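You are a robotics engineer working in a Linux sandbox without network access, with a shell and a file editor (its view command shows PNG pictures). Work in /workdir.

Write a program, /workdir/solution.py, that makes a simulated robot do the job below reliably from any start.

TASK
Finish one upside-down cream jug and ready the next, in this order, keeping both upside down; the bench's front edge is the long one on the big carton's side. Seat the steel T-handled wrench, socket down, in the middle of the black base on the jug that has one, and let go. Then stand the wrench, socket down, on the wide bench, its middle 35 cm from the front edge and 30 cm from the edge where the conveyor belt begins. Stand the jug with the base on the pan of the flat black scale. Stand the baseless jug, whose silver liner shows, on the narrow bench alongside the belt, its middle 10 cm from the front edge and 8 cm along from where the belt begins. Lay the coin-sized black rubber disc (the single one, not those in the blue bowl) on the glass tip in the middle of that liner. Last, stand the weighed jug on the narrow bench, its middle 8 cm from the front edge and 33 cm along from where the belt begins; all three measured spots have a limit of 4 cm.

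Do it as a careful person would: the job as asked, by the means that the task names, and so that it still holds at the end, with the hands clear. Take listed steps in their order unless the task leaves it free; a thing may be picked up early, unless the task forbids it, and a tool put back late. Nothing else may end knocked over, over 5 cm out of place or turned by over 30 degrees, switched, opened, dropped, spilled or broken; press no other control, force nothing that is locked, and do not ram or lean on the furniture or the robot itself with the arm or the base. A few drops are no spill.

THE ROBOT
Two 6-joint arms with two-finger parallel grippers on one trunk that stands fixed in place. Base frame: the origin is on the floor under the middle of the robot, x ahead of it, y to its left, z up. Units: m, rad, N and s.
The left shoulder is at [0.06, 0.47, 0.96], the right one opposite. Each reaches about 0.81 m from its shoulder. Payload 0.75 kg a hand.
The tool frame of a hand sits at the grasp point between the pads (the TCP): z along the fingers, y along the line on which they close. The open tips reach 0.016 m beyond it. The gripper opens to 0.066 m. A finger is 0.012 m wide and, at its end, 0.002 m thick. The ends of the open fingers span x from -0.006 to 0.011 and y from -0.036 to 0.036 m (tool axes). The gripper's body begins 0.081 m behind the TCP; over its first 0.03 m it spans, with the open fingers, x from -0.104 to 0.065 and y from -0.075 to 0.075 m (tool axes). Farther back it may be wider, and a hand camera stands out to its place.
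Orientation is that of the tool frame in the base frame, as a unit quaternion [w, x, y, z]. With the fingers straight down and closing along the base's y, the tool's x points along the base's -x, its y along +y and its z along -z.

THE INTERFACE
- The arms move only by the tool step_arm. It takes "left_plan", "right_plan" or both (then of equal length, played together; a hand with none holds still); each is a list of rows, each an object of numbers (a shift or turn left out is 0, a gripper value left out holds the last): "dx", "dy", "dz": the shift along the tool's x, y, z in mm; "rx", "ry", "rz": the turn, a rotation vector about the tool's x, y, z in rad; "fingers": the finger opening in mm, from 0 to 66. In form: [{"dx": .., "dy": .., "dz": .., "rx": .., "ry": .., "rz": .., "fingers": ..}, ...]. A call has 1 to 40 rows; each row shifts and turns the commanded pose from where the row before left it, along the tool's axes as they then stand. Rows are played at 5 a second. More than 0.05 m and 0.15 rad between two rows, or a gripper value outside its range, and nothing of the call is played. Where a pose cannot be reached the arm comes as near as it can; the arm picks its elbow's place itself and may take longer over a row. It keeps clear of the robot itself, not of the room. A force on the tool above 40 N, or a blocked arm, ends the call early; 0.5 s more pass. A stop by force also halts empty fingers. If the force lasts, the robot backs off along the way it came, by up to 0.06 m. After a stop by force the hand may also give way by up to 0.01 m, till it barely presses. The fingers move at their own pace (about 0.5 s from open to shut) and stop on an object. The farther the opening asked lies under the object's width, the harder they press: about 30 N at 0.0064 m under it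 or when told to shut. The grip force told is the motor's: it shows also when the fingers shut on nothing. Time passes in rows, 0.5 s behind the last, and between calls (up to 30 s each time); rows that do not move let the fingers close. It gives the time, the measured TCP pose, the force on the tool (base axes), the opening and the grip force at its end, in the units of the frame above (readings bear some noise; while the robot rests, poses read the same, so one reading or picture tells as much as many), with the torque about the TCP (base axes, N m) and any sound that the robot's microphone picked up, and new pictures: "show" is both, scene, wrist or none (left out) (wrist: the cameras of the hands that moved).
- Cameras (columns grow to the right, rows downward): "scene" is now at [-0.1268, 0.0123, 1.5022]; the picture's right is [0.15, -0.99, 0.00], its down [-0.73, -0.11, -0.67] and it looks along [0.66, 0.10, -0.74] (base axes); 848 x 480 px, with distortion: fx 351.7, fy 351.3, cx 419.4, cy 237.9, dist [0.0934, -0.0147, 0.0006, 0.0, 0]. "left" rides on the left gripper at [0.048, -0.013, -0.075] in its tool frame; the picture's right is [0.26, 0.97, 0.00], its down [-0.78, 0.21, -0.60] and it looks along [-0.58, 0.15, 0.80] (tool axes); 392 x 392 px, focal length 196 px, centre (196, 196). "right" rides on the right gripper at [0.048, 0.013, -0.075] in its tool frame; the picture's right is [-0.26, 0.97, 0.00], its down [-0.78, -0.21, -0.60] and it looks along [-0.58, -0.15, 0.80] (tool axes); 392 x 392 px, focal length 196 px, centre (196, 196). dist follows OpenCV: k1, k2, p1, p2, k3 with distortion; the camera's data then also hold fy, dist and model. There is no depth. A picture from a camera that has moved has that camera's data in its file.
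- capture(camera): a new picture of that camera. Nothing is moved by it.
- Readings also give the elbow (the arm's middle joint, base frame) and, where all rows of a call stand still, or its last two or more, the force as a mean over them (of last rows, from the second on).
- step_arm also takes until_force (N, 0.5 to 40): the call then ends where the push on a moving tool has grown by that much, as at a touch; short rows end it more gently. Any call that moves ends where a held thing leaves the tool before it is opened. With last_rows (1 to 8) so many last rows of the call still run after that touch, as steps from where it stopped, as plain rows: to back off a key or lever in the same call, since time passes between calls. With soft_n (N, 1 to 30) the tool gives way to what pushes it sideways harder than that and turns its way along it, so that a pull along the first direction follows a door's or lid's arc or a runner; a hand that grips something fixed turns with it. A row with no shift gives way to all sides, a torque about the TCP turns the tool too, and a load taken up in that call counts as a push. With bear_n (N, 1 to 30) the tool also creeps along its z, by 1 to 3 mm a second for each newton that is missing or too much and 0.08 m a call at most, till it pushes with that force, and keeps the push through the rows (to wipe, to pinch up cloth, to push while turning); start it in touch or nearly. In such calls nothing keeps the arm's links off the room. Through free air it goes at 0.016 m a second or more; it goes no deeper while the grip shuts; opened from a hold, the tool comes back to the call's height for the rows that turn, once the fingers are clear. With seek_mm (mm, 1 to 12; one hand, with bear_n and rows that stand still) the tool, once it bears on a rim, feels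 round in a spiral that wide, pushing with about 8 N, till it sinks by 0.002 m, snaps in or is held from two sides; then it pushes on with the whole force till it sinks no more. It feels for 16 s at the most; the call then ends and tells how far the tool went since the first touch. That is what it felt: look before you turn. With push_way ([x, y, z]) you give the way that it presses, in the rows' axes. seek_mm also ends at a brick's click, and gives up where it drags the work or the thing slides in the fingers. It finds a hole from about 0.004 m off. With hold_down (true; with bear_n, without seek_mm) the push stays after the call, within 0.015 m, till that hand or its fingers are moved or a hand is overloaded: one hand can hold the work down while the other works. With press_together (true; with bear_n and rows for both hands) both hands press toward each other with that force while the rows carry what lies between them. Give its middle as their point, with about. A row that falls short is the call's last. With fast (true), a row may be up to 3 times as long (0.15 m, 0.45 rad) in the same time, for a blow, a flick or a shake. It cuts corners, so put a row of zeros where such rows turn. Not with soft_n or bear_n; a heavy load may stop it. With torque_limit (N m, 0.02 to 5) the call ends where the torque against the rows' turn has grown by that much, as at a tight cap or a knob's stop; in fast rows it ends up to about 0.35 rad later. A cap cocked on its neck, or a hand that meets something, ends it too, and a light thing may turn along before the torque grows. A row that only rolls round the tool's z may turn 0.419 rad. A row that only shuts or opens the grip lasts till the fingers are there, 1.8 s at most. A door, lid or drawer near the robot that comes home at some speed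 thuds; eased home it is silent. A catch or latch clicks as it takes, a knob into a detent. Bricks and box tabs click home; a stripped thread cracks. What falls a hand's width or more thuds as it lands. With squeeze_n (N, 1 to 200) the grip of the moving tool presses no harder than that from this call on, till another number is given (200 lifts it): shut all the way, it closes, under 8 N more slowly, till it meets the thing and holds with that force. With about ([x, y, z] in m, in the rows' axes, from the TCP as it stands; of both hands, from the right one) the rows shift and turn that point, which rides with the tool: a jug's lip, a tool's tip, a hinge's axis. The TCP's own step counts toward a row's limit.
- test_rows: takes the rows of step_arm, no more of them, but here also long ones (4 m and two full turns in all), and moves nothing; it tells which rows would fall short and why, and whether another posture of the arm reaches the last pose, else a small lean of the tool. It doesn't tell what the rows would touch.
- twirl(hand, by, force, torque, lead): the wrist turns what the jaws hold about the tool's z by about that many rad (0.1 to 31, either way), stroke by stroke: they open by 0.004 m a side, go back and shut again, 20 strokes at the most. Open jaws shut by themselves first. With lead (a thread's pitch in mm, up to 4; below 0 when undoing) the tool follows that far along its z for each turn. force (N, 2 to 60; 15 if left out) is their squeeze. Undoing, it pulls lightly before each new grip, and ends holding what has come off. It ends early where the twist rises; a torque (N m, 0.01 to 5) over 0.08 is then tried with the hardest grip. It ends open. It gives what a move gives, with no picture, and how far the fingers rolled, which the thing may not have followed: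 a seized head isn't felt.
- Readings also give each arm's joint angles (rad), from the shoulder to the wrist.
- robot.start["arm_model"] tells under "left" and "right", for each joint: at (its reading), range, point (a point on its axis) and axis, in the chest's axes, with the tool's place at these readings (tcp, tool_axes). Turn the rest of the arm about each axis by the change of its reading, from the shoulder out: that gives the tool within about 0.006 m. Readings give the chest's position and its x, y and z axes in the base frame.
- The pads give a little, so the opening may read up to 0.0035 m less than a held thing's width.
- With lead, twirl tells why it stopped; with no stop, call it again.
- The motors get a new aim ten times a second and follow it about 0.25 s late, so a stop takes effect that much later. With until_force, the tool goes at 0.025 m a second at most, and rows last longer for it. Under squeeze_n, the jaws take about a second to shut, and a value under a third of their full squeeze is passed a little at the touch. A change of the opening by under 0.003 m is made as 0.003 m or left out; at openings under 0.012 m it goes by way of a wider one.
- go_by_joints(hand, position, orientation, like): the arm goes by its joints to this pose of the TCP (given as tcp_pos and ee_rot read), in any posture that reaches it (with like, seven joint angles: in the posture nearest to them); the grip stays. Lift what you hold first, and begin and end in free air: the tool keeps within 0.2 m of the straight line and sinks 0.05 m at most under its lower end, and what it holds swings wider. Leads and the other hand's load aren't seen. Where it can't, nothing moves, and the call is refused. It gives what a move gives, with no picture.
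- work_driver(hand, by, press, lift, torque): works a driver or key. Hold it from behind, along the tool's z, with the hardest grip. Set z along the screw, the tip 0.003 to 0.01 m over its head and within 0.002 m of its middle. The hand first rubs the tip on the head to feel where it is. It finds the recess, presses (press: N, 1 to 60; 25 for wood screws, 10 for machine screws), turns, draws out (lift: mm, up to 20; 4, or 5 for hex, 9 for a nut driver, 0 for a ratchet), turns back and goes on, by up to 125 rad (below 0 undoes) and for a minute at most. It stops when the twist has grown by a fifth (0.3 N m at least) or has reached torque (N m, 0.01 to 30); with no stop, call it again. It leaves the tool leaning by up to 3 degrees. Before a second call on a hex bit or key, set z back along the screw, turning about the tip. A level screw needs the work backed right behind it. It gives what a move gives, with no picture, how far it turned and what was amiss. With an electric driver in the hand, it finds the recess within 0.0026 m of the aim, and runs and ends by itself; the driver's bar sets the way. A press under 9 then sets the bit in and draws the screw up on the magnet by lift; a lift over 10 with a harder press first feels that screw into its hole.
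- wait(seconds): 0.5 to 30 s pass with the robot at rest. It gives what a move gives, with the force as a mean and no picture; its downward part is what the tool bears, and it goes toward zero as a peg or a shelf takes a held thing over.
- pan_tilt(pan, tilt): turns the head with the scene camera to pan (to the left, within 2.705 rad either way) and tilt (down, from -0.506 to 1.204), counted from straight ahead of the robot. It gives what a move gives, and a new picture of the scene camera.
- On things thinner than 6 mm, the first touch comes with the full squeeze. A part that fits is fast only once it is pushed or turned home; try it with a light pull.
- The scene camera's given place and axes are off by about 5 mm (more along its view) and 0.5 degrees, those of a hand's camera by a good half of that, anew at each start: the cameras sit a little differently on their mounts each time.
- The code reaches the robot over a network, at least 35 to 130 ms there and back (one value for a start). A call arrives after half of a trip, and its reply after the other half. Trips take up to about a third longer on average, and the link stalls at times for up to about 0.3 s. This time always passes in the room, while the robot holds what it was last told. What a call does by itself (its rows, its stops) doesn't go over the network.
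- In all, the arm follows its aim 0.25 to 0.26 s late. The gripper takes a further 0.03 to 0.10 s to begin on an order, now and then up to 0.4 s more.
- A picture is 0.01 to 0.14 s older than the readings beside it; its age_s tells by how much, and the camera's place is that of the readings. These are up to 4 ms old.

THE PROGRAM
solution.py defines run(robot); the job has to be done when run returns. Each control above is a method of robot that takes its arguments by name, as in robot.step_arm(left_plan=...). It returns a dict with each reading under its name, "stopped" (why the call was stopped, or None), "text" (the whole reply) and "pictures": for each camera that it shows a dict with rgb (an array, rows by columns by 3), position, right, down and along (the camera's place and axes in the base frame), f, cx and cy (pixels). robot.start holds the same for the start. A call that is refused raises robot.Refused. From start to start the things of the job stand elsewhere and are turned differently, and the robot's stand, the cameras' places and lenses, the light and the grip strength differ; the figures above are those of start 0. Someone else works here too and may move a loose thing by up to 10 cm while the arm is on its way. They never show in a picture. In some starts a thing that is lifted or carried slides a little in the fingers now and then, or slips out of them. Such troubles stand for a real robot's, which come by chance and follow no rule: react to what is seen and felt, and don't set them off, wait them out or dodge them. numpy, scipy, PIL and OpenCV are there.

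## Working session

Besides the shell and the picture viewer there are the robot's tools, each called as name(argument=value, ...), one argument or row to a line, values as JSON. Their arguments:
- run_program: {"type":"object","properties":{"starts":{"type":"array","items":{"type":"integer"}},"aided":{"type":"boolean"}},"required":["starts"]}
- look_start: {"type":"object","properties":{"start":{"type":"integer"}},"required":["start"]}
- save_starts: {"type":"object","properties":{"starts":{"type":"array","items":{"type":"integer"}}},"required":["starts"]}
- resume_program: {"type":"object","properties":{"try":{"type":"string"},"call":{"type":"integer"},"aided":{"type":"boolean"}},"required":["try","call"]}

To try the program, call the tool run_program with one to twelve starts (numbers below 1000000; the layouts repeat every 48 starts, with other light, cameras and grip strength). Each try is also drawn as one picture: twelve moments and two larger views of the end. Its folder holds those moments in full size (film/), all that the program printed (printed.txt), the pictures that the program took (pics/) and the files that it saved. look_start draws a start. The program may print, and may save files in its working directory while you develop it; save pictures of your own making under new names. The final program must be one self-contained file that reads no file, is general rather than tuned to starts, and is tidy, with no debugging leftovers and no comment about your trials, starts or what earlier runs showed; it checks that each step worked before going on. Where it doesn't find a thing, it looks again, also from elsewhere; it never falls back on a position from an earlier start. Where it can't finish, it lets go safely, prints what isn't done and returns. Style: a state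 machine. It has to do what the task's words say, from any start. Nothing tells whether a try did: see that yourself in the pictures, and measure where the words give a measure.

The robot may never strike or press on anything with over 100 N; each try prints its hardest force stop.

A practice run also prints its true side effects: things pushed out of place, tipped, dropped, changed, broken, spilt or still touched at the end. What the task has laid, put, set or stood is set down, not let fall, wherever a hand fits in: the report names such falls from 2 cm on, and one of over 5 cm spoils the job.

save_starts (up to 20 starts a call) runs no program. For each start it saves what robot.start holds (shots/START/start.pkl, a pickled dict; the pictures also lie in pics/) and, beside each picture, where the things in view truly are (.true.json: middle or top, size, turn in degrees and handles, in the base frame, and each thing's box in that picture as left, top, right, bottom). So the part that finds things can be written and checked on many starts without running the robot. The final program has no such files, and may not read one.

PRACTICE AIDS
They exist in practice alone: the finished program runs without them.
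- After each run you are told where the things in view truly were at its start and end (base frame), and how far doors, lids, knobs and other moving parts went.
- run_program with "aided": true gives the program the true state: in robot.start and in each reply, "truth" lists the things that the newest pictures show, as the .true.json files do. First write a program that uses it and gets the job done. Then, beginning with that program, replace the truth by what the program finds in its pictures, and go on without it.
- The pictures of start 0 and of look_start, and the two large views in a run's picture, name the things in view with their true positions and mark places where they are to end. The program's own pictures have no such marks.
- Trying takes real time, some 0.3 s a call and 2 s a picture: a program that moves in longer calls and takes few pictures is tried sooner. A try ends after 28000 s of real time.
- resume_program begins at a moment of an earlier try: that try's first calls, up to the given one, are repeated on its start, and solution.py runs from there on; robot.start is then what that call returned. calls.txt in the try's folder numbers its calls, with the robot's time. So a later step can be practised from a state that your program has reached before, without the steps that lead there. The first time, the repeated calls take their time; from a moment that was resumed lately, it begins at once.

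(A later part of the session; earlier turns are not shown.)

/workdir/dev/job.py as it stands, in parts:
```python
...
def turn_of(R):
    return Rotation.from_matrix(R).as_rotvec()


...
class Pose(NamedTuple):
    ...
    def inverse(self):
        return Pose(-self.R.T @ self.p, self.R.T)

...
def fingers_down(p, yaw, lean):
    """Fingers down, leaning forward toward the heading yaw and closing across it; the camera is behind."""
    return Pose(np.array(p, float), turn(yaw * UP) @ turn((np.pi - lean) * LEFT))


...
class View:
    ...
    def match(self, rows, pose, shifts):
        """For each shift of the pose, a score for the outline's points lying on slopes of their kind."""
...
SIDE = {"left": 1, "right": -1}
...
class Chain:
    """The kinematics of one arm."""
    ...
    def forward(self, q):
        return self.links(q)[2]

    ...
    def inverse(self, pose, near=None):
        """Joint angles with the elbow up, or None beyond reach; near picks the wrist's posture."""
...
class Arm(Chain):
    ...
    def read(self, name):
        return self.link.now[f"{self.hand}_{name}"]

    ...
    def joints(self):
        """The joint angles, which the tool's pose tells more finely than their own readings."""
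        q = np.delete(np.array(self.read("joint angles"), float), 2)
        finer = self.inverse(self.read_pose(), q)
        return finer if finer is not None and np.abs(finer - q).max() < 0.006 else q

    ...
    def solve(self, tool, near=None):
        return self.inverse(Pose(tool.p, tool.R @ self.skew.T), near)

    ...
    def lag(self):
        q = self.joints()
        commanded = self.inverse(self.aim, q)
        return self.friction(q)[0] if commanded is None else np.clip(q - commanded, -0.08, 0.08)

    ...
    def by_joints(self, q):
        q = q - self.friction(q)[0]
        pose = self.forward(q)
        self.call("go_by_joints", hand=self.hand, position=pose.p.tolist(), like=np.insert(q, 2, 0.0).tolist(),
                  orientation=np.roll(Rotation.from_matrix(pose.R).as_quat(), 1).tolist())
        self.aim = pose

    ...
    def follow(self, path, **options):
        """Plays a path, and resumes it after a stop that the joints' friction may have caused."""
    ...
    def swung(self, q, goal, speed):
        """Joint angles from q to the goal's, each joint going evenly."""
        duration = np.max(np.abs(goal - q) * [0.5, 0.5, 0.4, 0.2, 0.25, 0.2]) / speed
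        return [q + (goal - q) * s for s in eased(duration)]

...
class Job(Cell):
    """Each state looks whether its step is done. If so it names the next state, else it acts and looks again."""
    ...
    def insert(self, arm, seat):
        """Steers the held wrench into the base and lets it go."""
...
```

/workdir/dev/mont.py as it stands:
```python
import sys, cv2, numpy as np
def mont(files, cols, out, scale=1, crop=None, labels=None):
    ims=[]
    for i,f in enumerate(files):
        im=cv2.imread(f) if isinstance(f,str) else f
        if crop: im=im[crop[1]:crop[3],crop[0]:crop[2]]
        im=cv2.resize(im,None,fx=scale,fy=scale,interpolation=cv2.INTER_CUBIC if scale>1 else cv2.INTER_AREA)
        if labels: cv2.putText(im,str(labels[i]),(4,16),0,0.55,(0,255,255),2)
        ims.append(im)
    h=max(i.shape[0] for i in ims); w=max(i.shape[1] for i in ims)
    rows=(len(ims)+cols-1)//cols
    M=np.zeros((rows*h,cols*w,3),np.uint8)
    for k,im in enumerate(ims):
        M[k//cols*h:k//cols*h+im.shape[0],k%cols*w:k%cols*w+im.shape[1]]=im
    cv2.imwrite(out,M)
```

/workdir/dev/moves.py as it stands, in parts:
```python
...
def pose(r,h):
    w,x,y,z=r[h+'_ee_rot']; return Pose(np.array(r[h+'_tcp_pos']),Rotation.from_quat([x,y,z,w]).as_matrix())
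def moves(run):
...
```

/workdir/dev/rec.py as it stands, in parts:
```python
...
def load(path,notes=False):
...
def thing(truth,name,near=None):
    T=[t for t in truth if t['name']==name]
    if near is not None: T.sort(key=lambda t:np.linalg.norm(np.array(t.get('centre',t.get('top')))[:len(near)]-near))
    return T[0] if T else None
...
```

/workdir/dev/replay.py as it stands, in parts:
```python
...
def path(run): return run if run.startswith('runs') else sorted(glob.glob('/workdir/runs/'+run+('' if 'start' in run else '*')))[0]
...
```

```bash
cd /workdir && cat dev/mo.py | head -20; ./py dev/mo.py 2 0.8 026_start4 645Disc 670Disc 675Disc 679Disc
```

```text
import sys,glob,cv2; sys.path.insert(0,'/workdir/dev')
from mont import mont
cols,scale=int(sys.argv[1]),float(sys.argv[2]); ims=[]
for a in sys.argv[3:]:
    if 'start' in a: run=a; continue
    n=''.join(c for c in a if c.isdigit()); sh=a[len(n):]
    f=sorted(glob.glob(f'/workdir/runs/{run}/ov/{int(n):03d}_*{sh}*.jpg'))[-1]
    ims.append(cv2.imread(f))
h=min(i.shape[0] for i in ims); ims=[i[:h] for i in ims]
import numpy as np
while len(ims)%cols: ims.append(ims[0]*0)
im=np.vstack([np.hstack(ims[i:i+cols]) for i in range(0,len(ims),cols)])
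cv2.imwrite('/workdir/view/a.png',cv2.resize(im,None,fx=scale,fy=scale,interpolation=cv2.INTER_AREA))
```

View /workdir/view/a.png

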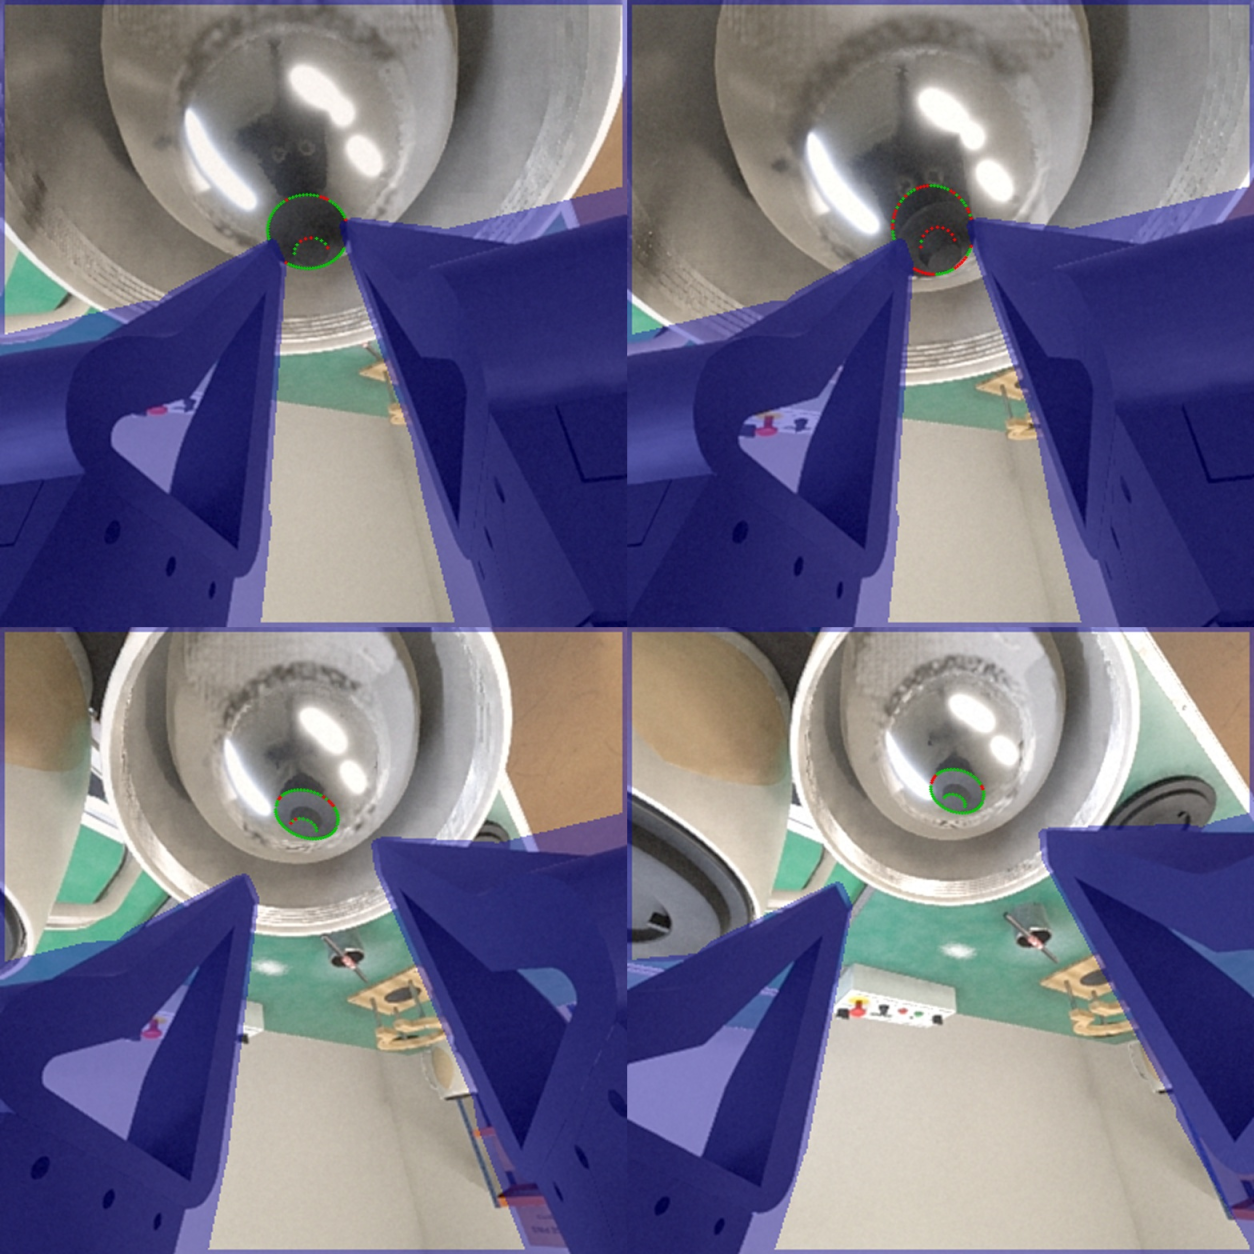

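```bash
cd /workdir && cat > /tmp/tip.py <<'E'
import sys,re; sys.path.insert(0,'/workdir/dev')
from job import *; import rec
np.set_printoptions(suppress=True,precision=1,linewidth=220)
for run in sys.argv[1:]:
    L=rec.load('/workdir/runs/'+run)
    for l in open(f'/workdir/runs/{run}/out.txt'):
        m=re.match(r'\s*#\d+-(\d+) compare est \[([^\]]*)\]',l)
        if not m: continue
        n=int(m.group(1)); T=L[n][2].get('truth') or []; est=np.array(m.group(2).split(),float)
        d=rec.thing(T,'rubber tip guard'); t=rec.thing(T,'glass tip of the liner')
        if d and t and d['centre'][2]>.9 and est[2]<50:
            true=(np.array(d['centre'])-t['top'])*1000
            print(run,n,'est',est,'true',true,'t',d['tilt'],'err',(est-true)[:2],'tip',t['top'])
    print(t)
E
./py /tmp/tip.py 026_start4; grep -l "lay_disc" runs/*/out.txt
```

```text
026_start4 637 est [-0.4 -2.2 40.9] true [-3. -3. 47.] t 4 err [2.6 0.8] tip [0.416, -0.04, 0.943]
026_start4 640 est [-2.  -1.5 15.3] true [-2.  0. 19.] t 4 err [ 0.  -1.5] tip [0.416, -0.04, 0.943]
026_start4 642 est [-0.1  1.7 15.7] true [ 0.  3. 19.] t 2 err [-0.1 -1.3] tip [0.416, -0.04, 0.943]
026_start4 645 est [-0.1 -0.3 15.7] true [-1.  1. 19.] t 2 err [ 0.9 -1.3] tip [0.416, -0.04, 0.943]
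026_start4 670 est [-0.7 -0.7  2.5] true [-1.  1.  8.] t 15 err [ 0.3 -1.7] tip [0.416, -0.039, 0.944]
026_start4 740 est [-7.1 -0.6 34.7] true [-9.  1. 40.] t 2 err [ 1.9 -1.6] tip [0.417, -0.04, 0.943]
026_start4 743 est [-1.5  0.2 11.2] true [-2.  1. 16.] t 1 err [ 0.5 -0.8] tip [0.417, -0.04, 0.943]
026_start4 754 est [-0.5 -0.2  8.8] true [-1.  0. 13.] t 1 err [ 0.5 -0.2] tip [0.417, -0.04, 0.943]
026_start4 756 est [ 2.4 -1.6 19.7] true [ 2. -1. 24.] t 1 err [ 0.4 -0.6] tip [0.417, -0.04, 0.943]
026_start4 758 est [0.5 2.9 7.1] true [ 1.  3. 11.] t 1 err [-0.5 -0.1] tip [0.417, -0.04, 0.943]
026_start4 760 est [1.1 0.7 8.9] true [ 1.  1. 13.] t 1 err [ 0.1 -0.3] tip [0.417, -0.04, 0.943]
026_start4 762 est [ 0.5 -1.6 16.8] true [ 0. -1. 21.] t 1 err [ 0.5 -0.6] tip [0.417, -0.04, 0.943]
026_start4 767 est [-0.6  0.6  8.8] true [-1.  1. 13.] t 1 err [ 0.4 -0.4] tip [0.417, -0.04, 0.943]
026_start4 775 est [-5.8 -0.7 39.5] true [-7.  0. 44.] t 1 err [ 1.2 -0.7] tip [0.417, -0.04, 0.943]
026_start4 778 est [-0.6 -0.1 15.7] true [-1.  0. 20.] t 0 err [ 0.4 -0.1] tip [0.417, -0.04, 0.943]
026_start4 785 est [-0.4  0.2  2. ] true [-1.  0.  6.] t 4 err [0.6 0.2] tip [0.417, -0.04, 0.944]
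{'name': 'glass tip of the liner', 'top': [0.417, -0.04, 0.944], 'size': [0.032, 0.032], 'yaw': 68.0}
runs/016_start4/out.txt
runs/017_start1/out.txt
runs/017_start4/out.txt
runs/019_start1/out.txt
runs/019_start4/out.txt
runs/024_start4/out.txt
runs/026_start4/out.txt
```

```bash
cd /workdir && cat dev/exp_disc.py; ls runs | tail -22 | tr '\n' ' '; for r in runs/02[0-5]*; do if grep -q "exp\|rubber\|disc" $r/solution.py 2>/dev/null && ! grep -q instrument $r/solution.py; then echo "== $r"; tail -25 $r/out.txt 2>/dev/null | cut -c1-170; fi; done | head -90
```

```text
import sys; sys.path.insert(0,'/workdir/dev')
import numpy as np, rec
from job import *
np.set_printoptions(suppress=True,precision=1)
def run(robot):
    R=rec.Rec(robot); link=Link(R); arm=Arm(link,'right')
    def st(tag=''):
        arm.picture(); d=rec.thing(R.truth,'rubber tip guard'); t=rec.thing(R.truth,'glass tip of the liner')
        m=np.array(d['centre'])-t['top']-[0,0,.004]
        if tag: print(tag,m*1000,'tilt',d['tilt'],d['foot_top_z'],'w',arm.width(),arm.read('wrist_force'))
        return m
    def goto(g,n=6,tag=''):
        for i in range(n):
            m=st()
            e=np.array(g)/1000-m
            if np.abs(e[:2]).max()<.0006 and abs(e[2])<.0016: break
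            arm.move(arm.tool().shifted(e),speed=.02)
        st(tag)
    arm.by_joints(arm.joints()-[0,.03,0,0,0,0])
    for off in OFFS:
        goto([*off,12],8,f'over {off}')
        arm.move(arm.tool().shifted([0,0,-.006]),speed=.02); st('  mid')
        arm.move(arm.tool().shifted([0,0,-.006]),speed=.02); st('  low')
        if off is not OFFS[-1]: arm.move(arm.tool().shifted([0,0,.014]),speed=.02)
    arm.grip(.03); st('released')
OFFS=[(2,0),(0,3),(-4,0),(0,0)]
014_start4 015_start4 016_start4 017_start1 017_start4 018_start1 019_start0 019_start1 019_start2 019_start4 020_start2 021_start4 022_start4 023_start4 024_start12 024_start2 024_start4 025_start4 026_start12 026_start2 026_start4 026_start6 == runs/021_start4
== runs/022_start4
== runs/023_start4
```

```bash
cd /workdir && for r in 021 022 023; do echo == $r; head -30 runs/${r}_start4/printed.txt | cut -c1-150; grep -n "OFFS=\|grip" runs/${r}_start4/solution.py; done
```

```text
== 021
0.006 5 tips [-0.4 -1.   5.6] w 0.0 grip: hand [-0.3  0.5  3.2] disc [-1.  3.  0.] 0 lift rel [ -0.2   2.9 -16.5] 0 n 13 17
0.0045 the right arm was stopped: stopped in row 4 (right hand): the held thing left the tool; the commanded pose is now the measured one
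0.003 the right arm was stopped: stopped in row 2 (right hand): the force on the tool passed its limit at 40 N (the readings are from after the stop);
0.0015 the right arm was stopped: stopped in row 3 (right hand): the force on the tool passed its limit at 45 N (the readings are from after the stop)
0.0005 the right arm was stopped: stopped in row 3 (right hand): the force on the tool passed its limit at 40 N (the readings are from after the stop)
-0.0005 the right arm was stopped: stopped in row 3 (right hand): the force on the tool passed its limit at 40 N (the readings are from after the stop
0.0015 the right arm was stopped: stopped in row 3 (right hand): the force on the tool passed its limit at 40 N (the readings are from after the stop)
0.0015 the right arm was stopped: stopped in row 2 (right hand): the force on the tool passed its limit at 40 N (the readings are from after the stop)
16:            w=a.grip(0,force); a.picture(); t1=a.tool(); d1=tr()
18:            print(h,force,'tips',got,'w %.1f'%(w*1000),'grip: hand',(t1.p-t0.p)*1000,'disc',d1[0]-d0[0],d1[1],'lift rel',d2[0]-d0[0]-(t2.p-t0.p)*1000,d2[1],'n',n0,R.n)
20:            a.move(t1.shifted(.001*UP),speed=.03); a.grip(.042); a.move(a.tool().shifted(.008*UP),speed=.03)
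== 022
0.001 the right arm was stopped: stopped in row 1 (right hand): the held thing left the tool; the commanded pose is now the measured one
-0.001 the right arm was stopped: stopped in row 3 (right hand): the held thing left the tool; the commanded pose is now the measured one
-0.003 the right arm was stopped: stopped in row 5 (right hand): the held thing left the tool; the commanded pose is now the measured one
-0.001 the right arm was stopped: stopped in row 3 (right hand): the held thing left the tool; the commanded pose is now the measured one
-0.001 0 5 0 tips [0.9 0.4 1.6] F [-11.0, -8.7, 11.2] w 23.0 5.4 grip: hand [ 2.5  2.  -0.4] disc [3. 1. 1.] 3 lift rel [ 0.4 -1.3  0.9] 3 n 39 43
-0.001 the right arm was stopped: stopped in row 4 (right hand): the held thing left the tool; the commanded pose is now the measured one
-0.001 0.025 200 -0.003 tips [ 1.6 -2.7  1.9] F [-12.0, -9.5, 18.6] w 25.9 1.7 grip: hand [ 1.1  1.3 -0.1] disc [ 3.  1. -1.] 4 lift rel [  2.7   0.1 
0.003 the right arm was stopped: stopped in row 1 (right hand): the force on the tool passed its limit at 40 N (the readings are from after the stop);
18:            w=a.grip(op,force); gf=a.read('grip_force'); a.picture(); t1=a.tool(); d1=tr()
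20:            print(h,op,force,x,'tips',got,'F',F,'w %.1f'%(w*1000),gf,'grip: hand',(t1.p-t0.p)*1000,'disc',d1[0]-d0[0],d1[1],'lift rel',d2[0]-d0[0]-(t2.p-t0.p)*1000,d2[1],'n',n0,R.n)
24:        a.grip(.042)
== 023
5 0 0.3 tips [ 2.7 -2.3  2. ] F [-10.9, -9.0, 15.3] w 23.6 4.0 grip: hand [ 0.2 -0.3  0.3] disc [ 0.7 -2.9  1. ] 1 lift rel [ 0.2 -2.3  1. ] 1 n 6 10
5 0.003 0.3 tips [ 3.2 -1.7  2.3] F [-11.1, -9.6, 16.6] w 23.2 4.7 grip: hand [ 0.7 -0.2  0.2] disc [ 0.5 -1.9  1. ] 1 lift rel [-0.4 -2.1  0.6] 1 n 1
5 0.006 0.3 tips [6.7 0.8 1.7] F [-9.5, -7.8, 11.6] w 23.5 4.0 grip: hand [-0.1 -1.1  0.4] disc [ 0.2 -1.   2. ] 1 lift rel [ 0.  -0.1  1.5] 1 n 30 34
5 -0.003 0.3 tips [-1.1 -2.3  2.4] F [-10.5, -9.7, 14.7] w 15.7 4.7 grip: hand [ 0.1 -0.1  1.5] disc [ 1.5 -1.7 -1. ] 4 lift rel [  2.7  -2.  -19.9] 0
3 0.003 0.3 tips [ 2.5 -0.7  1.6] F [-9.5, -7.9, 11.7] w 24.9 2.7 grip: hand [0.5 0.  0.2] disc [-1.  -0.2  2. ] 3 lift rel [-2.2 -0.6  2.3] 3 n 54 58
7 0.003 0.3 tips [ 3.4 -1.2  2. ] F [-10.0, -7.0, 11.6] w 23.3 4.8 grip: hand [-0.5 -0.3  0. ] disc [ 1.2 -0.7  1. ] 3 lift rel [ 1.1 -0.4  0.5] 2 n 6
2 0.003 0.3 tips [ 5.1 -0.8  1.8] F [-11.6, -10.2, 13.7] w 22.7 3.1 grip: hand [ 0.4 -0.5  0.4] disc [ 1.2 -0.7  2. ] 3 lift rel [-0.5 -0.2  1.2] 3 n 
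5 0.002 0.1 tips [ 2.  -0.8  0.5] F [-7.9, -8.0, 7.5] w 23.5 4.4 grip: hand [ 0.2 -0.1  0.1] disc [-0.7 -1.2  1. ] 3 lift rel [-1.  -1.   1.1] 3 n 90 
5 0.003 0.45 tips [ 5.1 -2.9  3. ] F [-6.5, -4.3, 9.3] w 23.6 4.3 grip: hand [-1.  -0.8 -0.1] disc [ 0.  -4.1  2. ] 2 lift rel [ 0.1 -3.4  1.9] 3 n 10
5 0.002 0.2 tips [ 3.9 -0.7  1.3] F [-9.9, -7.5, 8.2] w 24.2 3.2 grip: hand [ 0.9 -0.1  0.5] disc [ 0.2 -1.   1. ] 2 lift rel [-0.9 -0.8  1.1] 2 n 114
19:            w=a.grip(0,force); gf=a.read('grip_force'); a.picture(); t1=a.tool(); d1=tr()
21:            print(force,x,lean,'tips',got,'F',F0,'w %.1f'%(w*1000),gf,'grip: hand',F@(t1.p-t0.p)*1000,'disc',F@(d1[0]-d0[0]),d1[1],'lift rel',F@(d2[0]-d0[0]-(t2.p-t0.p)*1000),d2[1],'n',n0,R.n)
25:        a.grip(.042)
```

```bash
cd /workdir && for r in 018_start1 020_start2; do echo == $r; head -24 runs/${r}/printed.txt | cut -c1-130; done; grep -E "held H Disc" runs/026_start4/out.txt | cut -c1-110 | sed -n '4,8p;20,26p'; cat > /tmp/fk.py <<'E'
from moves import *
for run in ('026_start4','026_start12'):
    L=rec.load('/workdir/runs/'+run)
    for h in SIDE:
        C=Chain(h); d=[]
        for nm,k,r in L:
            q=np.delete(r[h+'_joint angles'],2); P=pose(r,h); F=C.forward(q); d.append(np.r_[(P.p-F.p)*1000,turn_of(P.R@F.R.T)*1000])
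        d=np.unique(np.array(d),axis=0); print(run,h,d.mean(0).round(2).tolist(),d.std(0).round(2).tolist())
print(L[100][2]['right_joint angles'],L[100][2]['right_ee_rot'],L[100][2]['right_tcp_pos'])
E
./py /tmp/fk.py
```

```text
== 018_start1
over (2, 0) [ 3.  0. 13.] tilt 3 [0.955, 0.965] w 0.0077 [17.9, 23.9, 4.8]
  mid [3. 0. 7.] tilt 4 [0.949, 0.959] w 0.0077 [13.3, 18.7, 1.9]
  low [3. 1. 7.] tilt 4 [0.949, 0.959] w 0.0077 [15.3, 20.7, 6.0]
over (0, 3) [0. 2. 9.] tilt 4 [0.951, 0.961] w 0.0077 [-14.7, -20.1, -5.8]
  mid [1. 4. 6.] tilt 1 [0.95, 0.958] w 0.0077 [-0.1, 0.3, 7.2]
  low [2. 5. 6.] tilt 15 [0.946, 0.961] w 0.0077 [5.7, 7.6, 12.8]
over (-4, 0) [-4.  0. 12.] tilt 17 [0.95, 0.967] w 0.0077 [-10.3, -14.2, -3.7]
  mid [-3.  2.  8.] tilt 17 [0.947, 0.963] w 0.0077 [5.4, 10.4, 9.9]
  low [-1.  3.  7.] tilt 16 [0.946, 0.962] w 0.0077 [2.7, 6.6, 13.3]
over (0, 0) [ 0.  0. 13.] tilt 16 [0.952, 0.968] w 0.0077 [3.4, 4.5, -7.2]
  mid [ 1.  1. 12.] tilt 16 [0.951, 0.967] w 0.0077 [15.2, 19.2, 4.1]
  low [1. 1. 9.] tilt 15 [0.948, 0.963] w 0.0077 [14.5, 19.2, 4.8]
released [0. 0. 0.] tilt 0 [0.943, 0.952] w 0.0296 [14.3, 19.9, 3.7]
== 020_start2
start [ 472.  -101.6 1052.1] lag [ 0.1  4.5  1.1 -0.6  0.  -0.5] F [9.9, -15.7, -14.5]
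STOP 0.05 stopped in row 8 (l [ 435.4 -125.6 1057.9] lag [ 0.   0.  -0.  -0.2  0.   0.1] F [-0.9, 2.0, -2.1]
ok 0.05 [ 473.7 -101.1 1057. ] lag [ 0.   1.3  0.1  0.   0.5 -0.4] F [7.3, -10.7, 0.1]
ok 0.1 [ 351.1 -171.3 1061.3] lag [ 0.   0.8 -0.2 -1.1  0.5  0.5] F [-9.0, 19.0, -9.8]
ok 0.1 [ 472.8 -100.9 1053. ] lag [ 0.   0.8  0.2  0.2  0.1 -0.5] F [11.1, -14.4, 1.8]
ok 0.16 [ 350.2 -171.1 1058.3] lag [ 0.   0.4  0.5 -0.9  0.3  0.3] F [-11.6, 25.6, -12.8]
ok 0.16 [ 474.  -101.3 1055.6] lag [ 0.   0.4 -0.1  0.3  0.3 -0.7] F [5.6, -9.6, 2.4]
ok 0.16 [ 349.9 -168.8 1049. ] lag [-0.1 -0.1  1.  -0.3 -0.  -0.1] F [-8.4, 14.8, -6.7]
ok 0.16 [ 472.9 -101.4 1053.5] lag [ 0.   0.1  1.1  0.1 -0.  -0.6] F [-11.7, 13.4, -7.2]
up [ 475.2 -100.5 1073. ] lag [-0.2  0.1  1.3  0.4 -0.5 -1. ] F [-13.8, 16.9, -10.5]
STOP stopped in row 1 (left hand): the force on the to [ 476.1  -99.9 1070.6] lag [-0.  -0.   0.  -0.   0.1 -0. ] F [7.1, -7.9, 3.
STOP stopped in row 1 (left hand): the force on the to [ 476.1  -99.7 1069.8] lag [-0.   0.   0.   0.2 -0.1 -0.1] F [-4.4, 5.7, -2
rest [ 476.4  -99.5 1068.5] lag [-0.   0.   0.1  0.2 -0.1 -0.3] F [-1.3, 1.4, -1.6]
step [ 475.2  -98.6 1067.9] lag [-0.  -0.1  1.5  0.3 -0.4 -0.9] F [-18.9, 22.4, -13.5]
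step [ 475.4  -98.6 1077.6] lag [-0.  -0.2  1.5  0.3 -0.4 -0.8] F [-20.9, 23.2, -13.9]
step [ 475.3  -98.6 1088.1] lag [-0.  -0.3  1.4  0.3 -0.5 -0.8] F [-22.1, 27.2, -15.0]
STOP [ 474.9  -97.9 1097.3] lag [-0.   0.1 -0.2  0.1  0.1 -0.2] F [-0.1, 0.6, -1.7]
STOP [ 474.2  -96.9 1102. ] lag [ 0.   0.  -0.1 -0.1  0.1 -0. ] F [-0.2, 1.0, -1.4]
STOP [ 473.8  -95.7 1105.9] lag [-0.  -0.1  0.1  0.2 -0.1 -0.3] F [3.0, -3.2, 0.9]
  #640 held H Disc 0.83/60 [409.3 -34.5 962.4] yaw -45.5 tilt [-3.1  0.6] d [-1.5 -1.8  2.5]
  #642 held H Disc 0.85/61 [411.2 -31.8 963.4] yaw -45.4 tilt [ 0.  -0.2] d [0. 0. 0.]
  #645 held H Disc 0.86/62 [411.1 -33.7 963. ] yaw -45.5 tilt [-0.1  0.1] d [0. 0. 0.]
  #670 held H Disc 0.47/34 [411.  -34.5 949.6] yaw -44.7 tilt [  7.5 -10.2] d [-0.6 -1.4  0.3]
  #736 held H Disc 0.83/60 [418.4 -24.8 988.2] yaw -35.1 tilt [-25.2   3.1] d [-0.7  0.2 -1.3]
  #778 held H Disc 0.86/61 [415.5 -38.1 960.9] yaw -37.4 tilt [ 0.1 -0.6] d [ 0.2 -0.1 -0.2]
  #785 held H Disc 0.77/54 [416.4 -38.6 946.8] yaw -37.0 tilt [ 1.5 -0.5] d [ 0.2 -0.2  0.2]
026_start4 left [0.01, -0.05, -0.02, -0.3, -0.19, 0.6] [0.26, 0.26, 0.34, 1.16, 1.22, 1.16]
026_start4 right [0.03, 0.06, -0.01, 0.52, -0.45, -0.65] [0.27, 0.25, 0.34, 1.06, 1.17, 1.18]
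026_start12 left [0.06, -0.01, -0.08, -0.22, -0.44, 1.02] [0.3, 0.27, 0.33, 0.98, 1.22, 1.11]
026_start12 right [-0.03, 0.05, -0.04, 0.53, -0.36, -0.64] [0.24, 0.28, 0.32, 1.05, 1.26, 1.12]
[0.675, 0.25, 0.0, 1.339, -0.021, 1.33, -0.03] [0.109, -0.343, 0.933, 0.026] [0.4342, -0.1756, 1.0361]
```

```bash
cd /workdir && cat > /tmp/half.py <<'E'
from moves import *
for run in ('026_start4','026_start12','026_start2','026_start6'):
    M=moves(run)
    for h in SIDE:
      for laden in (0,1):
        X=[m for m in M if m['h']==h and len(m['c'])>3 and (m['g']>20)==laden]
        if len(X)<12: continue
        out=[]
        for j in range(6):
            d=np.array([(m['q']-m['q0'])[j] for m in X]); dc=np.array([(m['c'][-1]-m['c'][-4])[j] for m in X]); lag=np.array([(m['q']-m['c'][-1])[j] for m in X])*1e3
            a,b=lag[(d>.004)&(dc>0)],lag[(d<-.004)&(dc<0)]
            out.append('%5.1f %4.1f ±%3.1f'%((np.median(a)+np.median(b))/2,(np.median(b)-np.median(a))/2,np.r_[a-np.median(a),b-np.median(b)].std()) if min(len(a),len(b))>2 else ' '*15)
        print(run[4:].ljust(7),h[0],laden,' | '.join(out))
E
./py /tmp/half.py
```

```text
start4  l 0  -0.3  3.0 ±7.0 |  22.3 21.1 ±12.6 |   4.5  5.4 ±6.4 |  -2.8  3.2 ±10.1 |   2.3  4.0 ±5.0 |   3.2  3.8 ±8.6
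start4  l 1                 |  34.6 17.9 ±5.4 |  10.3  5.3 ±3.1 |   3.6 -1.2 ±32.7 |                 | -15.8 -1.7 ±9.4
start4  r 0   0.3  0.7 ±8.1 |   4.7 15.8 ±8.1 |  -1.6  3.1 ±7.7 |   2.8  0.1 ±8.7 |   5.3  3.7 ±6.2 |   0.6  2.3 ±7.3
start4  r 1   1.3  2.4 ±7.6 |  20.9 22.9 ±8.8 |   2.8  7.7 ±5.9 |   0.6  0.5 ±5.3 |   6.9  4.7 ±4.3 |  -1.4  5.3 ±8.2
start12 l 0 -15.3 -9.9 ±15.2 |   4.6 15.0 ±9.0 |  12.3  9.6 ±8.9 |  30.1 12.5 ±18.4 |  -6.2  5.6 ±6.0 | -13.0  0.3 ±15.8
start12 r 0  -1.6  3.4 ±8.4 |  10.8 10.2 ±14.9 |   4.5  8.0 ±6.0 |   0.4  0.4 ±11.3 |   1.7  7.3 ±5.2 |  -1.0  1.0 ±12.1
start12 r 1                 |                 |   1.1  6.9 ±4.6 |                 |   5.7  4.8 ±3.9 |  -0.1  1.7 ±8.0
start2  l 0                 |                 |  13.4  9.1 ±4.0 |  23.9  0.5 ±4.7 |  -4.6  5.3 ±4.4 |                
start2  r 0   0.1  3.8 ±9.9 |  10.2 18.4 ±21.0 |   3.0  7.8 ±32.0 |   6.2  3.4 ±11.8 |   6.9  3.1 ±22.9 |  -1.0  0.9 ±23.7
start2  r 1   0.8  2.2 ±6.8 |  28.1 16.0 ±14.4 |   8.6  9.1 ±5.1 |  -5.6  1.6 ±11.1 |   3.2  4.9 ±4.6 |   1.5  2.6 ±9.4
start6  l 0  -2.5 -2.3 ±14.3 |   2.9 14.6 ±5.0 |   7.1  7.1 ±3.6 | -14.2 -10.0 ±16.4 |   0.7  2.7 ±5.3 |   7.0 -1.0 ±18.4
start6  r 0  -1.6  2.7 ±10.0 |   7.8 16.4 ±13.7 |   1.8  8.2 ±6.5 |   1.4  2.0 ±13.4 |   2.2  5.6 ±6.1 |  -1.5  4.1 ±13.4
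start6  r 1   0.7  1.8 ±7.7 |  19.0 18.8 ±5.9 |   4.0  8.0 ±3.9 |  -1.7  2.5 ±6.4 |   5.4  4.4 ±3.4 |   1.8  1.1 ±5.5
```

```bash
cd /workdir && cat > /tmp/drift.py <<'E'
from moves import *
run,h,a,b=sys.argv[1],sys.argv[2],int(sys.argv[3]),int(sys.argv[4])
L=rec.load('/workdir/runs/'+run); M={m['n']:m for m in moves(run) if m['h']==h}
for n,(nm,k,r) in enumerate(L):
    if not a<=n<=b: continue
    if nm=='go_by_joints' and k['hand']==h:
        q=np.delete(r[h+'_joint angles'],2); print(n,'JOINTS lag',((q-np.delete(k['like'],2))*1e3).round(), r['text'][:0])
    elif n in M and (len(M[n]['c'])>3 or n-1 not in M):
        m=M[n]; print(n,len(m['c'])-1,'lag',((m['q']-m['c'][-1])*1e3).round(),'dq',((m['q']-m['q0'])*1e3).round())
    elif r.get('stopped'): print(n,'STOP')
print(L[1][2]['text'][:900])
E
./py /tmp/drift.py 026_start4 right 0 30 | cut -c1-400;  ./py /tmp/drift.py 026_start4 right 465 660 | head -60 | cut -c1-120
```

```text
5 1 lag [-3.  1.  1.  4.  1. -1.] dq [0. 0. 0. 0. 0. 0.]
6 7 lag [ 0. 21.  1.  3. -2.  6.] dq [-375. -117.   47.    0. -140. -870.]
8 12 lag [-21.  17.   2.  18.  -4. -14.] dq [-750. -379.  377.   41.  117. -245.]
10 22 lag [  1. -16.   1.  10.   2.  -3.] dq [ 665.  372.  444.   85. -968. -216.]
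12 5 lag [ -7. -20.  -5.  22.  11. -17.] dq [  87.  225.   49.  -38. -306.   93.]
14 3 lag [ -3. -16.  -1.  13.   2.  -9.] dq [  9.  63.   4.   0. -70.  -1.]
15 6 lag [  2. -11.   4.   4.   8.  -1.] dq [ 10. 110. -21.  10. -79.  -4.]
16 3 lag [  8. -17.   5.  -2.   9.   6.] dq [  0.  17.   0.   4. -24.  -2.]
18 6 lag [  0.  -3.   2.  24.   1. -22.] dq [ -5.  -2.   0.  23.  -4. -26.]
19 6 lag [ 2. 35.  9.  8.  3. -8.] dq [  2. -75. -13. -25. 102.  26.]
21 40 lag [-2. 31. 21.  5. -6. -3.] dq [ 261.  -89. -986. -190. 1089.  548.]
22 7 lag [-3.  5.  5.  3. 14. -0.] dq [ -3. 102. -15.  -2. -75.   2.]
24 11 lag [-1. 20.  0. -2.  4.  0.] dq [ 108.  -39.  136.   11. -126.  101.]
25 6 lag [-2. 44. -6.  5. 12.  1.] dq [ -2. -12.  42.   9. -38.   0.]
clock: 0.8
left_tcp_pos: [0.2778, 0.0855, 1.1255]
left_ee_rot: [-0.003, 0.0, 1.0, 0.006]
left_wrist_force: [-4.1, 6.8, -6.3]
left_mean force: [-3.68, 6.06, -6.37]
left_ft_torque: [-0.34, -0.28, 0.06]
left_gripper_width: 0.066
left_grip_force: 0.0
left_joint angles: [1.056, 0.372, 0.0, 0.833, 0.0, 1.951, 1.054]
left_elbow: [0.141, 0.3271, 1.2181]
right_tcp_pos: [0.2955, -0.1945, 1.1272]
right_ee_rot: [-0.004, -0.001, 1.0, -0.003]
right_wrist_force: [1.1, 2.8, 3.5]
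right_mean force: [0.95, 1.97, 2.24]
right_ft_torque: [-0.18, 0.02, -0.05]
right_gripper_width: 0.066
right_grip_force: 0.1
right_joint angles: [0.862, 0.045, 0.0, 1.29, 0.002, 1.817, 0.86]
right_elbow: [0.1079, -0.414, 1.257]
left joints allow a turn about the tool's z of: [4.014, -1.92]
chest position: [0.0002, 0.0001, 0.9602]
chest axes: [[1.0, 0.0, 0.0], [0.0, 1.0, 0.0], [0.0, 0.0, 1.0]]
head pan, tilt: [-0.023, 1.007]
471 3 lag [  4.  -3. -11.  -0.   2.   3.] dq [  0.   0.   8.   0. -22.   0.]
475 6 lag [ 4.  3. -7.  1. 13.  5.] dq [ 0.  0. -3.  0.  0. -1.]
476 5 lag [ 4. 26. 11. -4. -3.  9.] dq [  1. -23. -14.  -2.  42.   1.]
477 4 lag [-1. 31.  2. -7.  2.  9.] dq [  0. -42. -82.   3. 120.  -7.]
479 18 lag [-15.  11.  -2.  13.   2.  -9.] dq [-1137.  -586.   333.    96.   498.  -504.]
517 13 lag [ -6. -19.  22.   8.  -5.  -3.] dq [ 762.  560. -366.  -98. -262.  445.]
519 7 lag [-2. 21.  6. -1. 11.  9.] dq [ 374. -112.    2.  -59.  -77. -225.]
521 6 lag [  2. -11.  -9. -10.   9.   2.] dq [ 133.  143.  157.   26. -256.  129.]
523 3 lag [  8. -14.  -1.  -8.   0.  12.] dq [ -2.  29.  42.   7. -63.   0.]
524 6 lag [  6. -10.  -6.  -6.   4.   2.] dq [ -5.  53.  31.   2. -78. -12.]
525 3 lag [  3. -12.  -5.   0.   2.  -3.] dq [ -2.  10.  11.   0. -23.   7.]
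527 6 lag [ 2.  8.  1. -3.  3.  1.] dq [-2.  0.  0.  2.  0.  0.]
528 8 lag [ 6. 47. 11. -3.  4. 14.] dq [   4.  -15. -105.    7.  137.    2.]
530 3 lag [ 7. 44. -1. -3.  6. 15.] dq [ -7. -20.  18.   8. -38. -49.]
531 29 lag [ 3.  3.  3.  1. 17. 10.] dq [-276.  238. -344.   93.  118. -265.]
533 4 lag [  2.  20. -14.   1.  16.  19.] dq [  5.   2.  12.  -7. -36.  -9.]
535 5 lag [ 6. 19. -6. -1. 14.  9.] dq [ -5.   0.  44.   7. -30. -16.]
536 3 lag [ 6.  8. -7. -1. 15. 10.] dq [  0.   0.   9.   0. -10.   0.]
542 6 lag [ 3.  8. -3.  3.  9. -1.] dq [ 0.  0. -3.  1.  2.  0.]
543 5 lag [ 7. 38. -2.  2. 10.  2.] dq [ -2. -20. -23.  -3.  52.   6.]
544 4 lag [ 6. 35. -0.  2.  8.  9.] dq [ -9. -55. -45.  -2.  89.  -4.]
545 18 lag [-19.  14.  -2.  19.  -3. -17.] dq [-930. -794.  544.  -45.  482.   30.]
547 15 lag [ -3. -13.   8.   4.   6.   0.] dq [ 937.  554. -512. -136. -382.  417.]
549 4 lag [  4.  -7. -11.   0.  10.   4.] dq [-141.  163.  115.  115. -284. -201.]
551 3 lag [  3. -10.  -4.   3.  10.   4.] dq [-12.  24.  31.   8. -49. -14.]
552 6 lag [  2. -11.  -7.   2.  10.  -1.] dq [  0.  59.   4.  -8. -70.   2.]
553 3 lag [  2. -12.  -6.  -6.  13.   6.] dq [  0.  16.   2.   3. -12.   0.]
555 6 lag [ 3. 10. -3. -3.  9.  4.] dq [ 2.  0. -2. -2.  2. -2.]
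556 8 lag [  3.  47.  17.  -1.   2. -10.] dq [   0.   -7. -107.    2.  127.  -14.]
558 8 lag [ -1.  46.   5.   8.  12. -16.] dq [ 19.  -3. -11. -58.  -5. 142.]
559 9 lag [ 4. -2. 12. -2.  8. -3.] dq [-79.  42.   9.  -3. -43.  -2.]
561 4 lag [ 4. -2.  9. -1.  7. -0.] dq [ -2.   8. -12.   3.   2.   0.]
563 3 lag [ 5.  1.  2. -3.  9.  2.] dq [  0.   2.  17.   0. -23.   0.]
564 3 lag [ 4.  2. -3. -2. 15.  1.] dq [-1.  0.  2.  0. -4.  0.]
573 6 lag [ 1. 11. -1. -2.  8.  3.] dq [2. 0. 0. 0. 2. 0.]
574 5 lag [ 1. 34. -5.  0. -3.  4.] dq [  0. -39.   4.   6.  31.   0.]
575 4 lag [-2. 30.  7.  7. -3.  1.] dq [  2. -77. -11.   1.  89.  -9.]
576 16 lag [-13.  15.  -3.  13.  -3.  -7.] dq [-723. -741.  416.   72.  707. -312.]
611 18 lag [  1. -22.  -1.  -3.   3.   9.] dq [  754.   644.   366.   351. -1098.  -846.]
613 5 lag [  2. -17.   6.  15.  -3.  -9.] dq [  42.  212.   19.  165. -212. -145.]
615 6 lag [  2. -16.   6.  12.  -3.  -7.] dq [0. 1. 0. 0. 0. 0.]
616 8 lag [ 9. 21. -6.  3.  3.  2.] dq [ -26. -145.    9. -112.  137.  102.]
617 19 lag [-20.  19.   4.  24.   2. -23.] dq [-782. -692. -405. -396. 1172.  877.]
619 31 lag [  3. -19.  -0.   8.   7.   1.] dq [  603.   740.   353.   447.  -951. -1589.]
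621 3 lag [  5. -19.  -2.   7.   5.  -4.] dq [   0.   95.   50.   84. -131. -108.]
623 3 lag [  3. -20.  -0.   3.   4.  -3.] dq [ 24.  56.   5.  48. -57. -35.]
625 7 lag [  4. -19.  10.   1.   8.   9.] dq [ 37.  79. -12.  74. -61. -35.]
626 3 lag [  9. -19.  12.   8.   6.   1.] dq [  0.  22.   0.  29. -18. -40.]
630 6 lag [ 5. -5.  6.  8.  3. -4.] dq [ 0. -1.  0.  2.  0. -5.]
631 6 lag [ 5. 18. -2.  8. -6. -0.] dq [  0. -84.   4. -89.  61. 103.]
633 40 lag [-3. -7.  7.  3.  8. -4.] dq [ 384. -520. -619. -538.  603. 1713.]
634 5 lag [ 0. -8.  1.  1. 17. -2.] dq [  11.  166. -143.   -5.  -21.    7.]
636 14 lag [-1. -9.  2. -1.  6.  1.] dq [  91.  378. -238.  -65.    3.   93.]
638 5 lag [  2.  -5. -16. -11.  19.  13.] dq [  3.   9.  42.   0. -55.  -4.]
639 3 lag [  6.  39. -11. -11.  10.  11.] dq [  0.   0.  41.   4. -48.  -7.]
641 4 lag [  9.  38. -19. -15.  15.  16.] dq [ -9. -25.  49.  33. -76. -21.]
clock: 0.8
left_tcp_pos: [0.2778, 0.0855, 1.1255]
left_ee_rot: [-0.003, 0.0, 1.0, 0.006]
left_wrist_force: [-4.1, 6.8, -6.3]
```

```bash
cd /workdir && cat > solution.py <<'E'
import sys; sys.path.insert(0,'/workdir/dev')
from job import *; import job, rec
def run(robot):
    sys.stdout=open('out.txt','w',buffering=1)
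    np.set_printoptions(linewidth=250,suppress=True,precision=0)
    R=rec.Rec(robot); J=Job(R)
    for h in ('right','left'):
        a=J.arms[h]; s=SIDE[h]
        def lag(tag): 
            q=np.delete(np.array(a.read('joint angles')),2); print(h,tag,(q-a.inverse(a.aim,q))*1e3,'sag',a.sag*1e3)
        P=[fingers_down((0.28,0.52*s,1.15),0,.1),fingers_down((.38,.3*s,1.16),-.5*s,.2),fingers_down((.45,.15*s,1.12),-.7*s,.35)]
        def tour():
            for k in (0,1,2,1,0):
                a.follow(a.swung(a.joints(),a.solve(P[k]),.25)); lag(k)
        tour(); t=R.last['clock']
        a.by_joints(a.joints()); print('dt',R.last['clock']-t); lag('J'); a.sag[:]=0
        tour(); tour()
    sys.stdout=sys.__stdout__
E
echo
```

```text
(no output)
```

run_program(
  starts=[4],
)

```text
start 4: the program ran to its end; ended at 79 s after 32 calls; force stops 0; side effects: none; picture: runs/027_start4/film.png
truly, at the start (base frame, m): socket wrench middle [0.388, -0.288, 0.756], turned -136.0 degrees; jug base middle [0.378, -0.122, 0.96], turned 78.0 degrees; based vacuum jug middle [0.383, -0.098, 0.841], turned 78.0 degrees; baseless vacuum jug middle [0.454, 0.11, 0.841], turned 180.0 degrees; rubber tip guard middle [0.38, -0.21, 0.724], turned -90.0 degrees; glass tip of the liner top [0.479, 0.11, 0.943], turned 60.0 degrees; jug base middle [0.459, -0.45, 0.896], turned -52.0 degrees; jug base middle [0.461, -0.45, 0.878], turned 80.0 degrees; jug base middle [0.461, -0.45, 0.86], turned -171.0 degrees; jug base middle [0.46, -0.45, 0.842], turned 35.0 degrees; jug lid middle [0.379, -0.119, 0.729], turned to 0.0 degrees (shut 0.0, open 70.0); jug base middle [0.461, -0.45, 0.824], turned 156.0 degrees; jug base middle [0.46, -0.45, 0.806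], turned 62.0 degrees; jug lid middle [0.476, 0.11, 0.729], turned to 0.0 degrees (shut 0.0, open 70.0)
truly, at the end (base frame, m): socket wrench middle [0.388, -0.288, 0.756], turned -136.0 degrees; jug base middle [0.378, -0.122, 0.96], turned 78.0 degrees; end bench top [0.73, 0.8, 0.72], turned -90.0 degrees; based vacuum jug middle [0.383, -0.098, 0.841], turned 78.0 degrees; baseless vacuum jug middle [0.454, 0.11, 0.841], turned 180.0 degrees; rubber tip guard middle [0.38, -0.21, 0.724], turned -90.0 degrees; glass tip of the liner top [0.479, 0.11, 0.943], turned 60.0 degrees; jug base middle [0.459, -0.45, 0.896], turned -52.0 degrees; jug base middle [0.461, -0.45, 0.878], turned 80.0 degrees; jug base middle [0.461, -0.45, 0.86], turned -171.0 degrees; jug base middle [0.46, -0.45, 0.842], turned 35.0 degrees; jug base middle [0.461, -0.45, 0.824], turned 156.0 degrees; jug base middle [0.376, -0.571, 0.77], turned 108.0 degrees; jug base middle [0.46, -0.45, 0.806], turned 62.0 degrees; jug base middle [0.46, -0.45, 0.788], turned -36.0 degrees; jug base middle [0.376, -0.572, 0.752], turned 62.0 degrees
truly, parts that move: jug lid turns from 0 (shut) to 70 (open) degrees: 0 at the start, 0 to 0 on the way, 0 at the end; jug lid turns from 0 (shut) to 70 (open) degrees: 0 at the start, 0 to 0 on the way, 0 at the end; jug lid turns from 0 (shut) to 70 (open) degrees: 0 at the start, 0 to 0 on the way, 0 at the end
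```

```bash
cd /workdir && cat runs/027_start4/out.txt; cp dev/stub.py solution.py
```

```text
right 0 [-20.  17.  -1.  15.   1. -16.] sag [-17.   3.   4.  14.  -2. -13.]
right 1 [ -3. -13.   9.   4.   7.  -2.] sag [-6.  1.  3.  5.  2. -4.]
right 2 [ -7. -12.  13.   2.   5.  -3.] sag [-6.  2.  4.  5.  2. -6.]
right 1 [-0. 25. -6.  5. -6.  2.] sag [-3.  5.  2.  3. -3.  3.]
right 0 [-13.  18.  -6.  13.   2.  -6.] sag [-11.   6.   2.  11.   2.  -5.]
dt 0.9000000000000004
right J [-7.  5.  4.  6.  4. -5.] sag [-11.   6.   2.  11.   2.  -5.]
right 0 [ 2.  6.  8. -1.  6.  3.] sag [ 4.  0.  1. -3.  2.  6.]
right 1 [ 2.  3. 12. -0.  5.  4.] sag [ 4. 10.  6. -2. -0.  7.]
right 2 [-1.  5. 10. -1. 10.  5.] sag [ 2. 16.  5. -2.  3.  4.]
right 1 [  2.  40. -10.   0.  -2.  -6.] sag [ 1. 20. -2. -2.  3. -0.]
right 0 [ 9. 24. -3. -3. -6.  7.] sag [ 5. 16.  2. -1.  0.  2.]
right 0 [ 9.  1. 11. -2. -2.  8.] sag [ 6. 13.  5. -1.  0.  5.]
right 1 [-5. 10.  3.  2.  3. -7.] sag [-1. 20.  0. -1. -1. -1.]
right 2 [-2. 11.  1. -5. 11.  0.] sag [-0. 23. -3. -2.  4.  2.]
right 1 [11. 39. -6. -3. -4.  4.] sag [ 6. 21. -2. -2.  2.  2.]
right 0 [ 3. 24. -2. -3.  0. -1.] sag [ 1. 15.  3. -0.  3. -2.]
left 0 [-34.  11.   2.  27.   5. -28.] sag [-26.   1.   6.  22.   0. -22.]
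left 1 [-16. -14.  14.  14.   0. -13.] sag [-18.  -1.   7.  15.  -3. -14.]
left 2 [-10. -11.   8.   9.   5.  -4.] sag [-11.   2.   3.  12.   2.  -8.]
left 1 [-4. 18. -6. 13. -6. -9.] sag [ -8.  -0.   1.  12.  -1. -11.]
left 0 [-23.  11.   2.  20.  -4. -22.] sag [-20.   1.   6.  19.  -1. -19.]
dt 0.8000000000000043
left J [-6. -0.  7.  6.  1. -6.] sag [-20.   1.   6.  19.  -1. -19.]
left 0 [-1. 11. 11. -4.  2.  5.] sag [ 2.  1.  3. -2.  0.  4.]
left 1 [-4.  0.  8. -2.  9. -2.] sag [-0.  9.  3. -3.  2.  2.]
left 2 [-6.  5.  7. -0. 14. -4.] sag [-3. 16.  3.  1.  8.  0.]
left 1 [ 9. 36. -8. -1. -5.  0.] sag [ 4. 17. -1. -2.  0.  3.]
left 0 [ 7. 18. -1. -2. -2.  6.] sag [ 4. 11.  2. -0.  2.  3.]
left 0 [ 0. -1. 12.  1.  7.  0.] sag [ 3. 10.  5. -0.  2.  3.]
left 1 [ 3. -1. 18. -4.  2.  0.] sag [ 3. 11. 11. -4. -1.  4.]
left 2 [ 0. -2. 28. -1. -1.  1.] sag [ 2. 12. 18.  0. -5.  0.]
left 1 [ 0. 32. -6.  0.  1. -4.] sag [ 0. 11.  6. -2.  1. -0.]
left 0 [-1. 22. -6. -1. -1. -2.] sag [-2. 12.  2.  1.  1. -3.]
```

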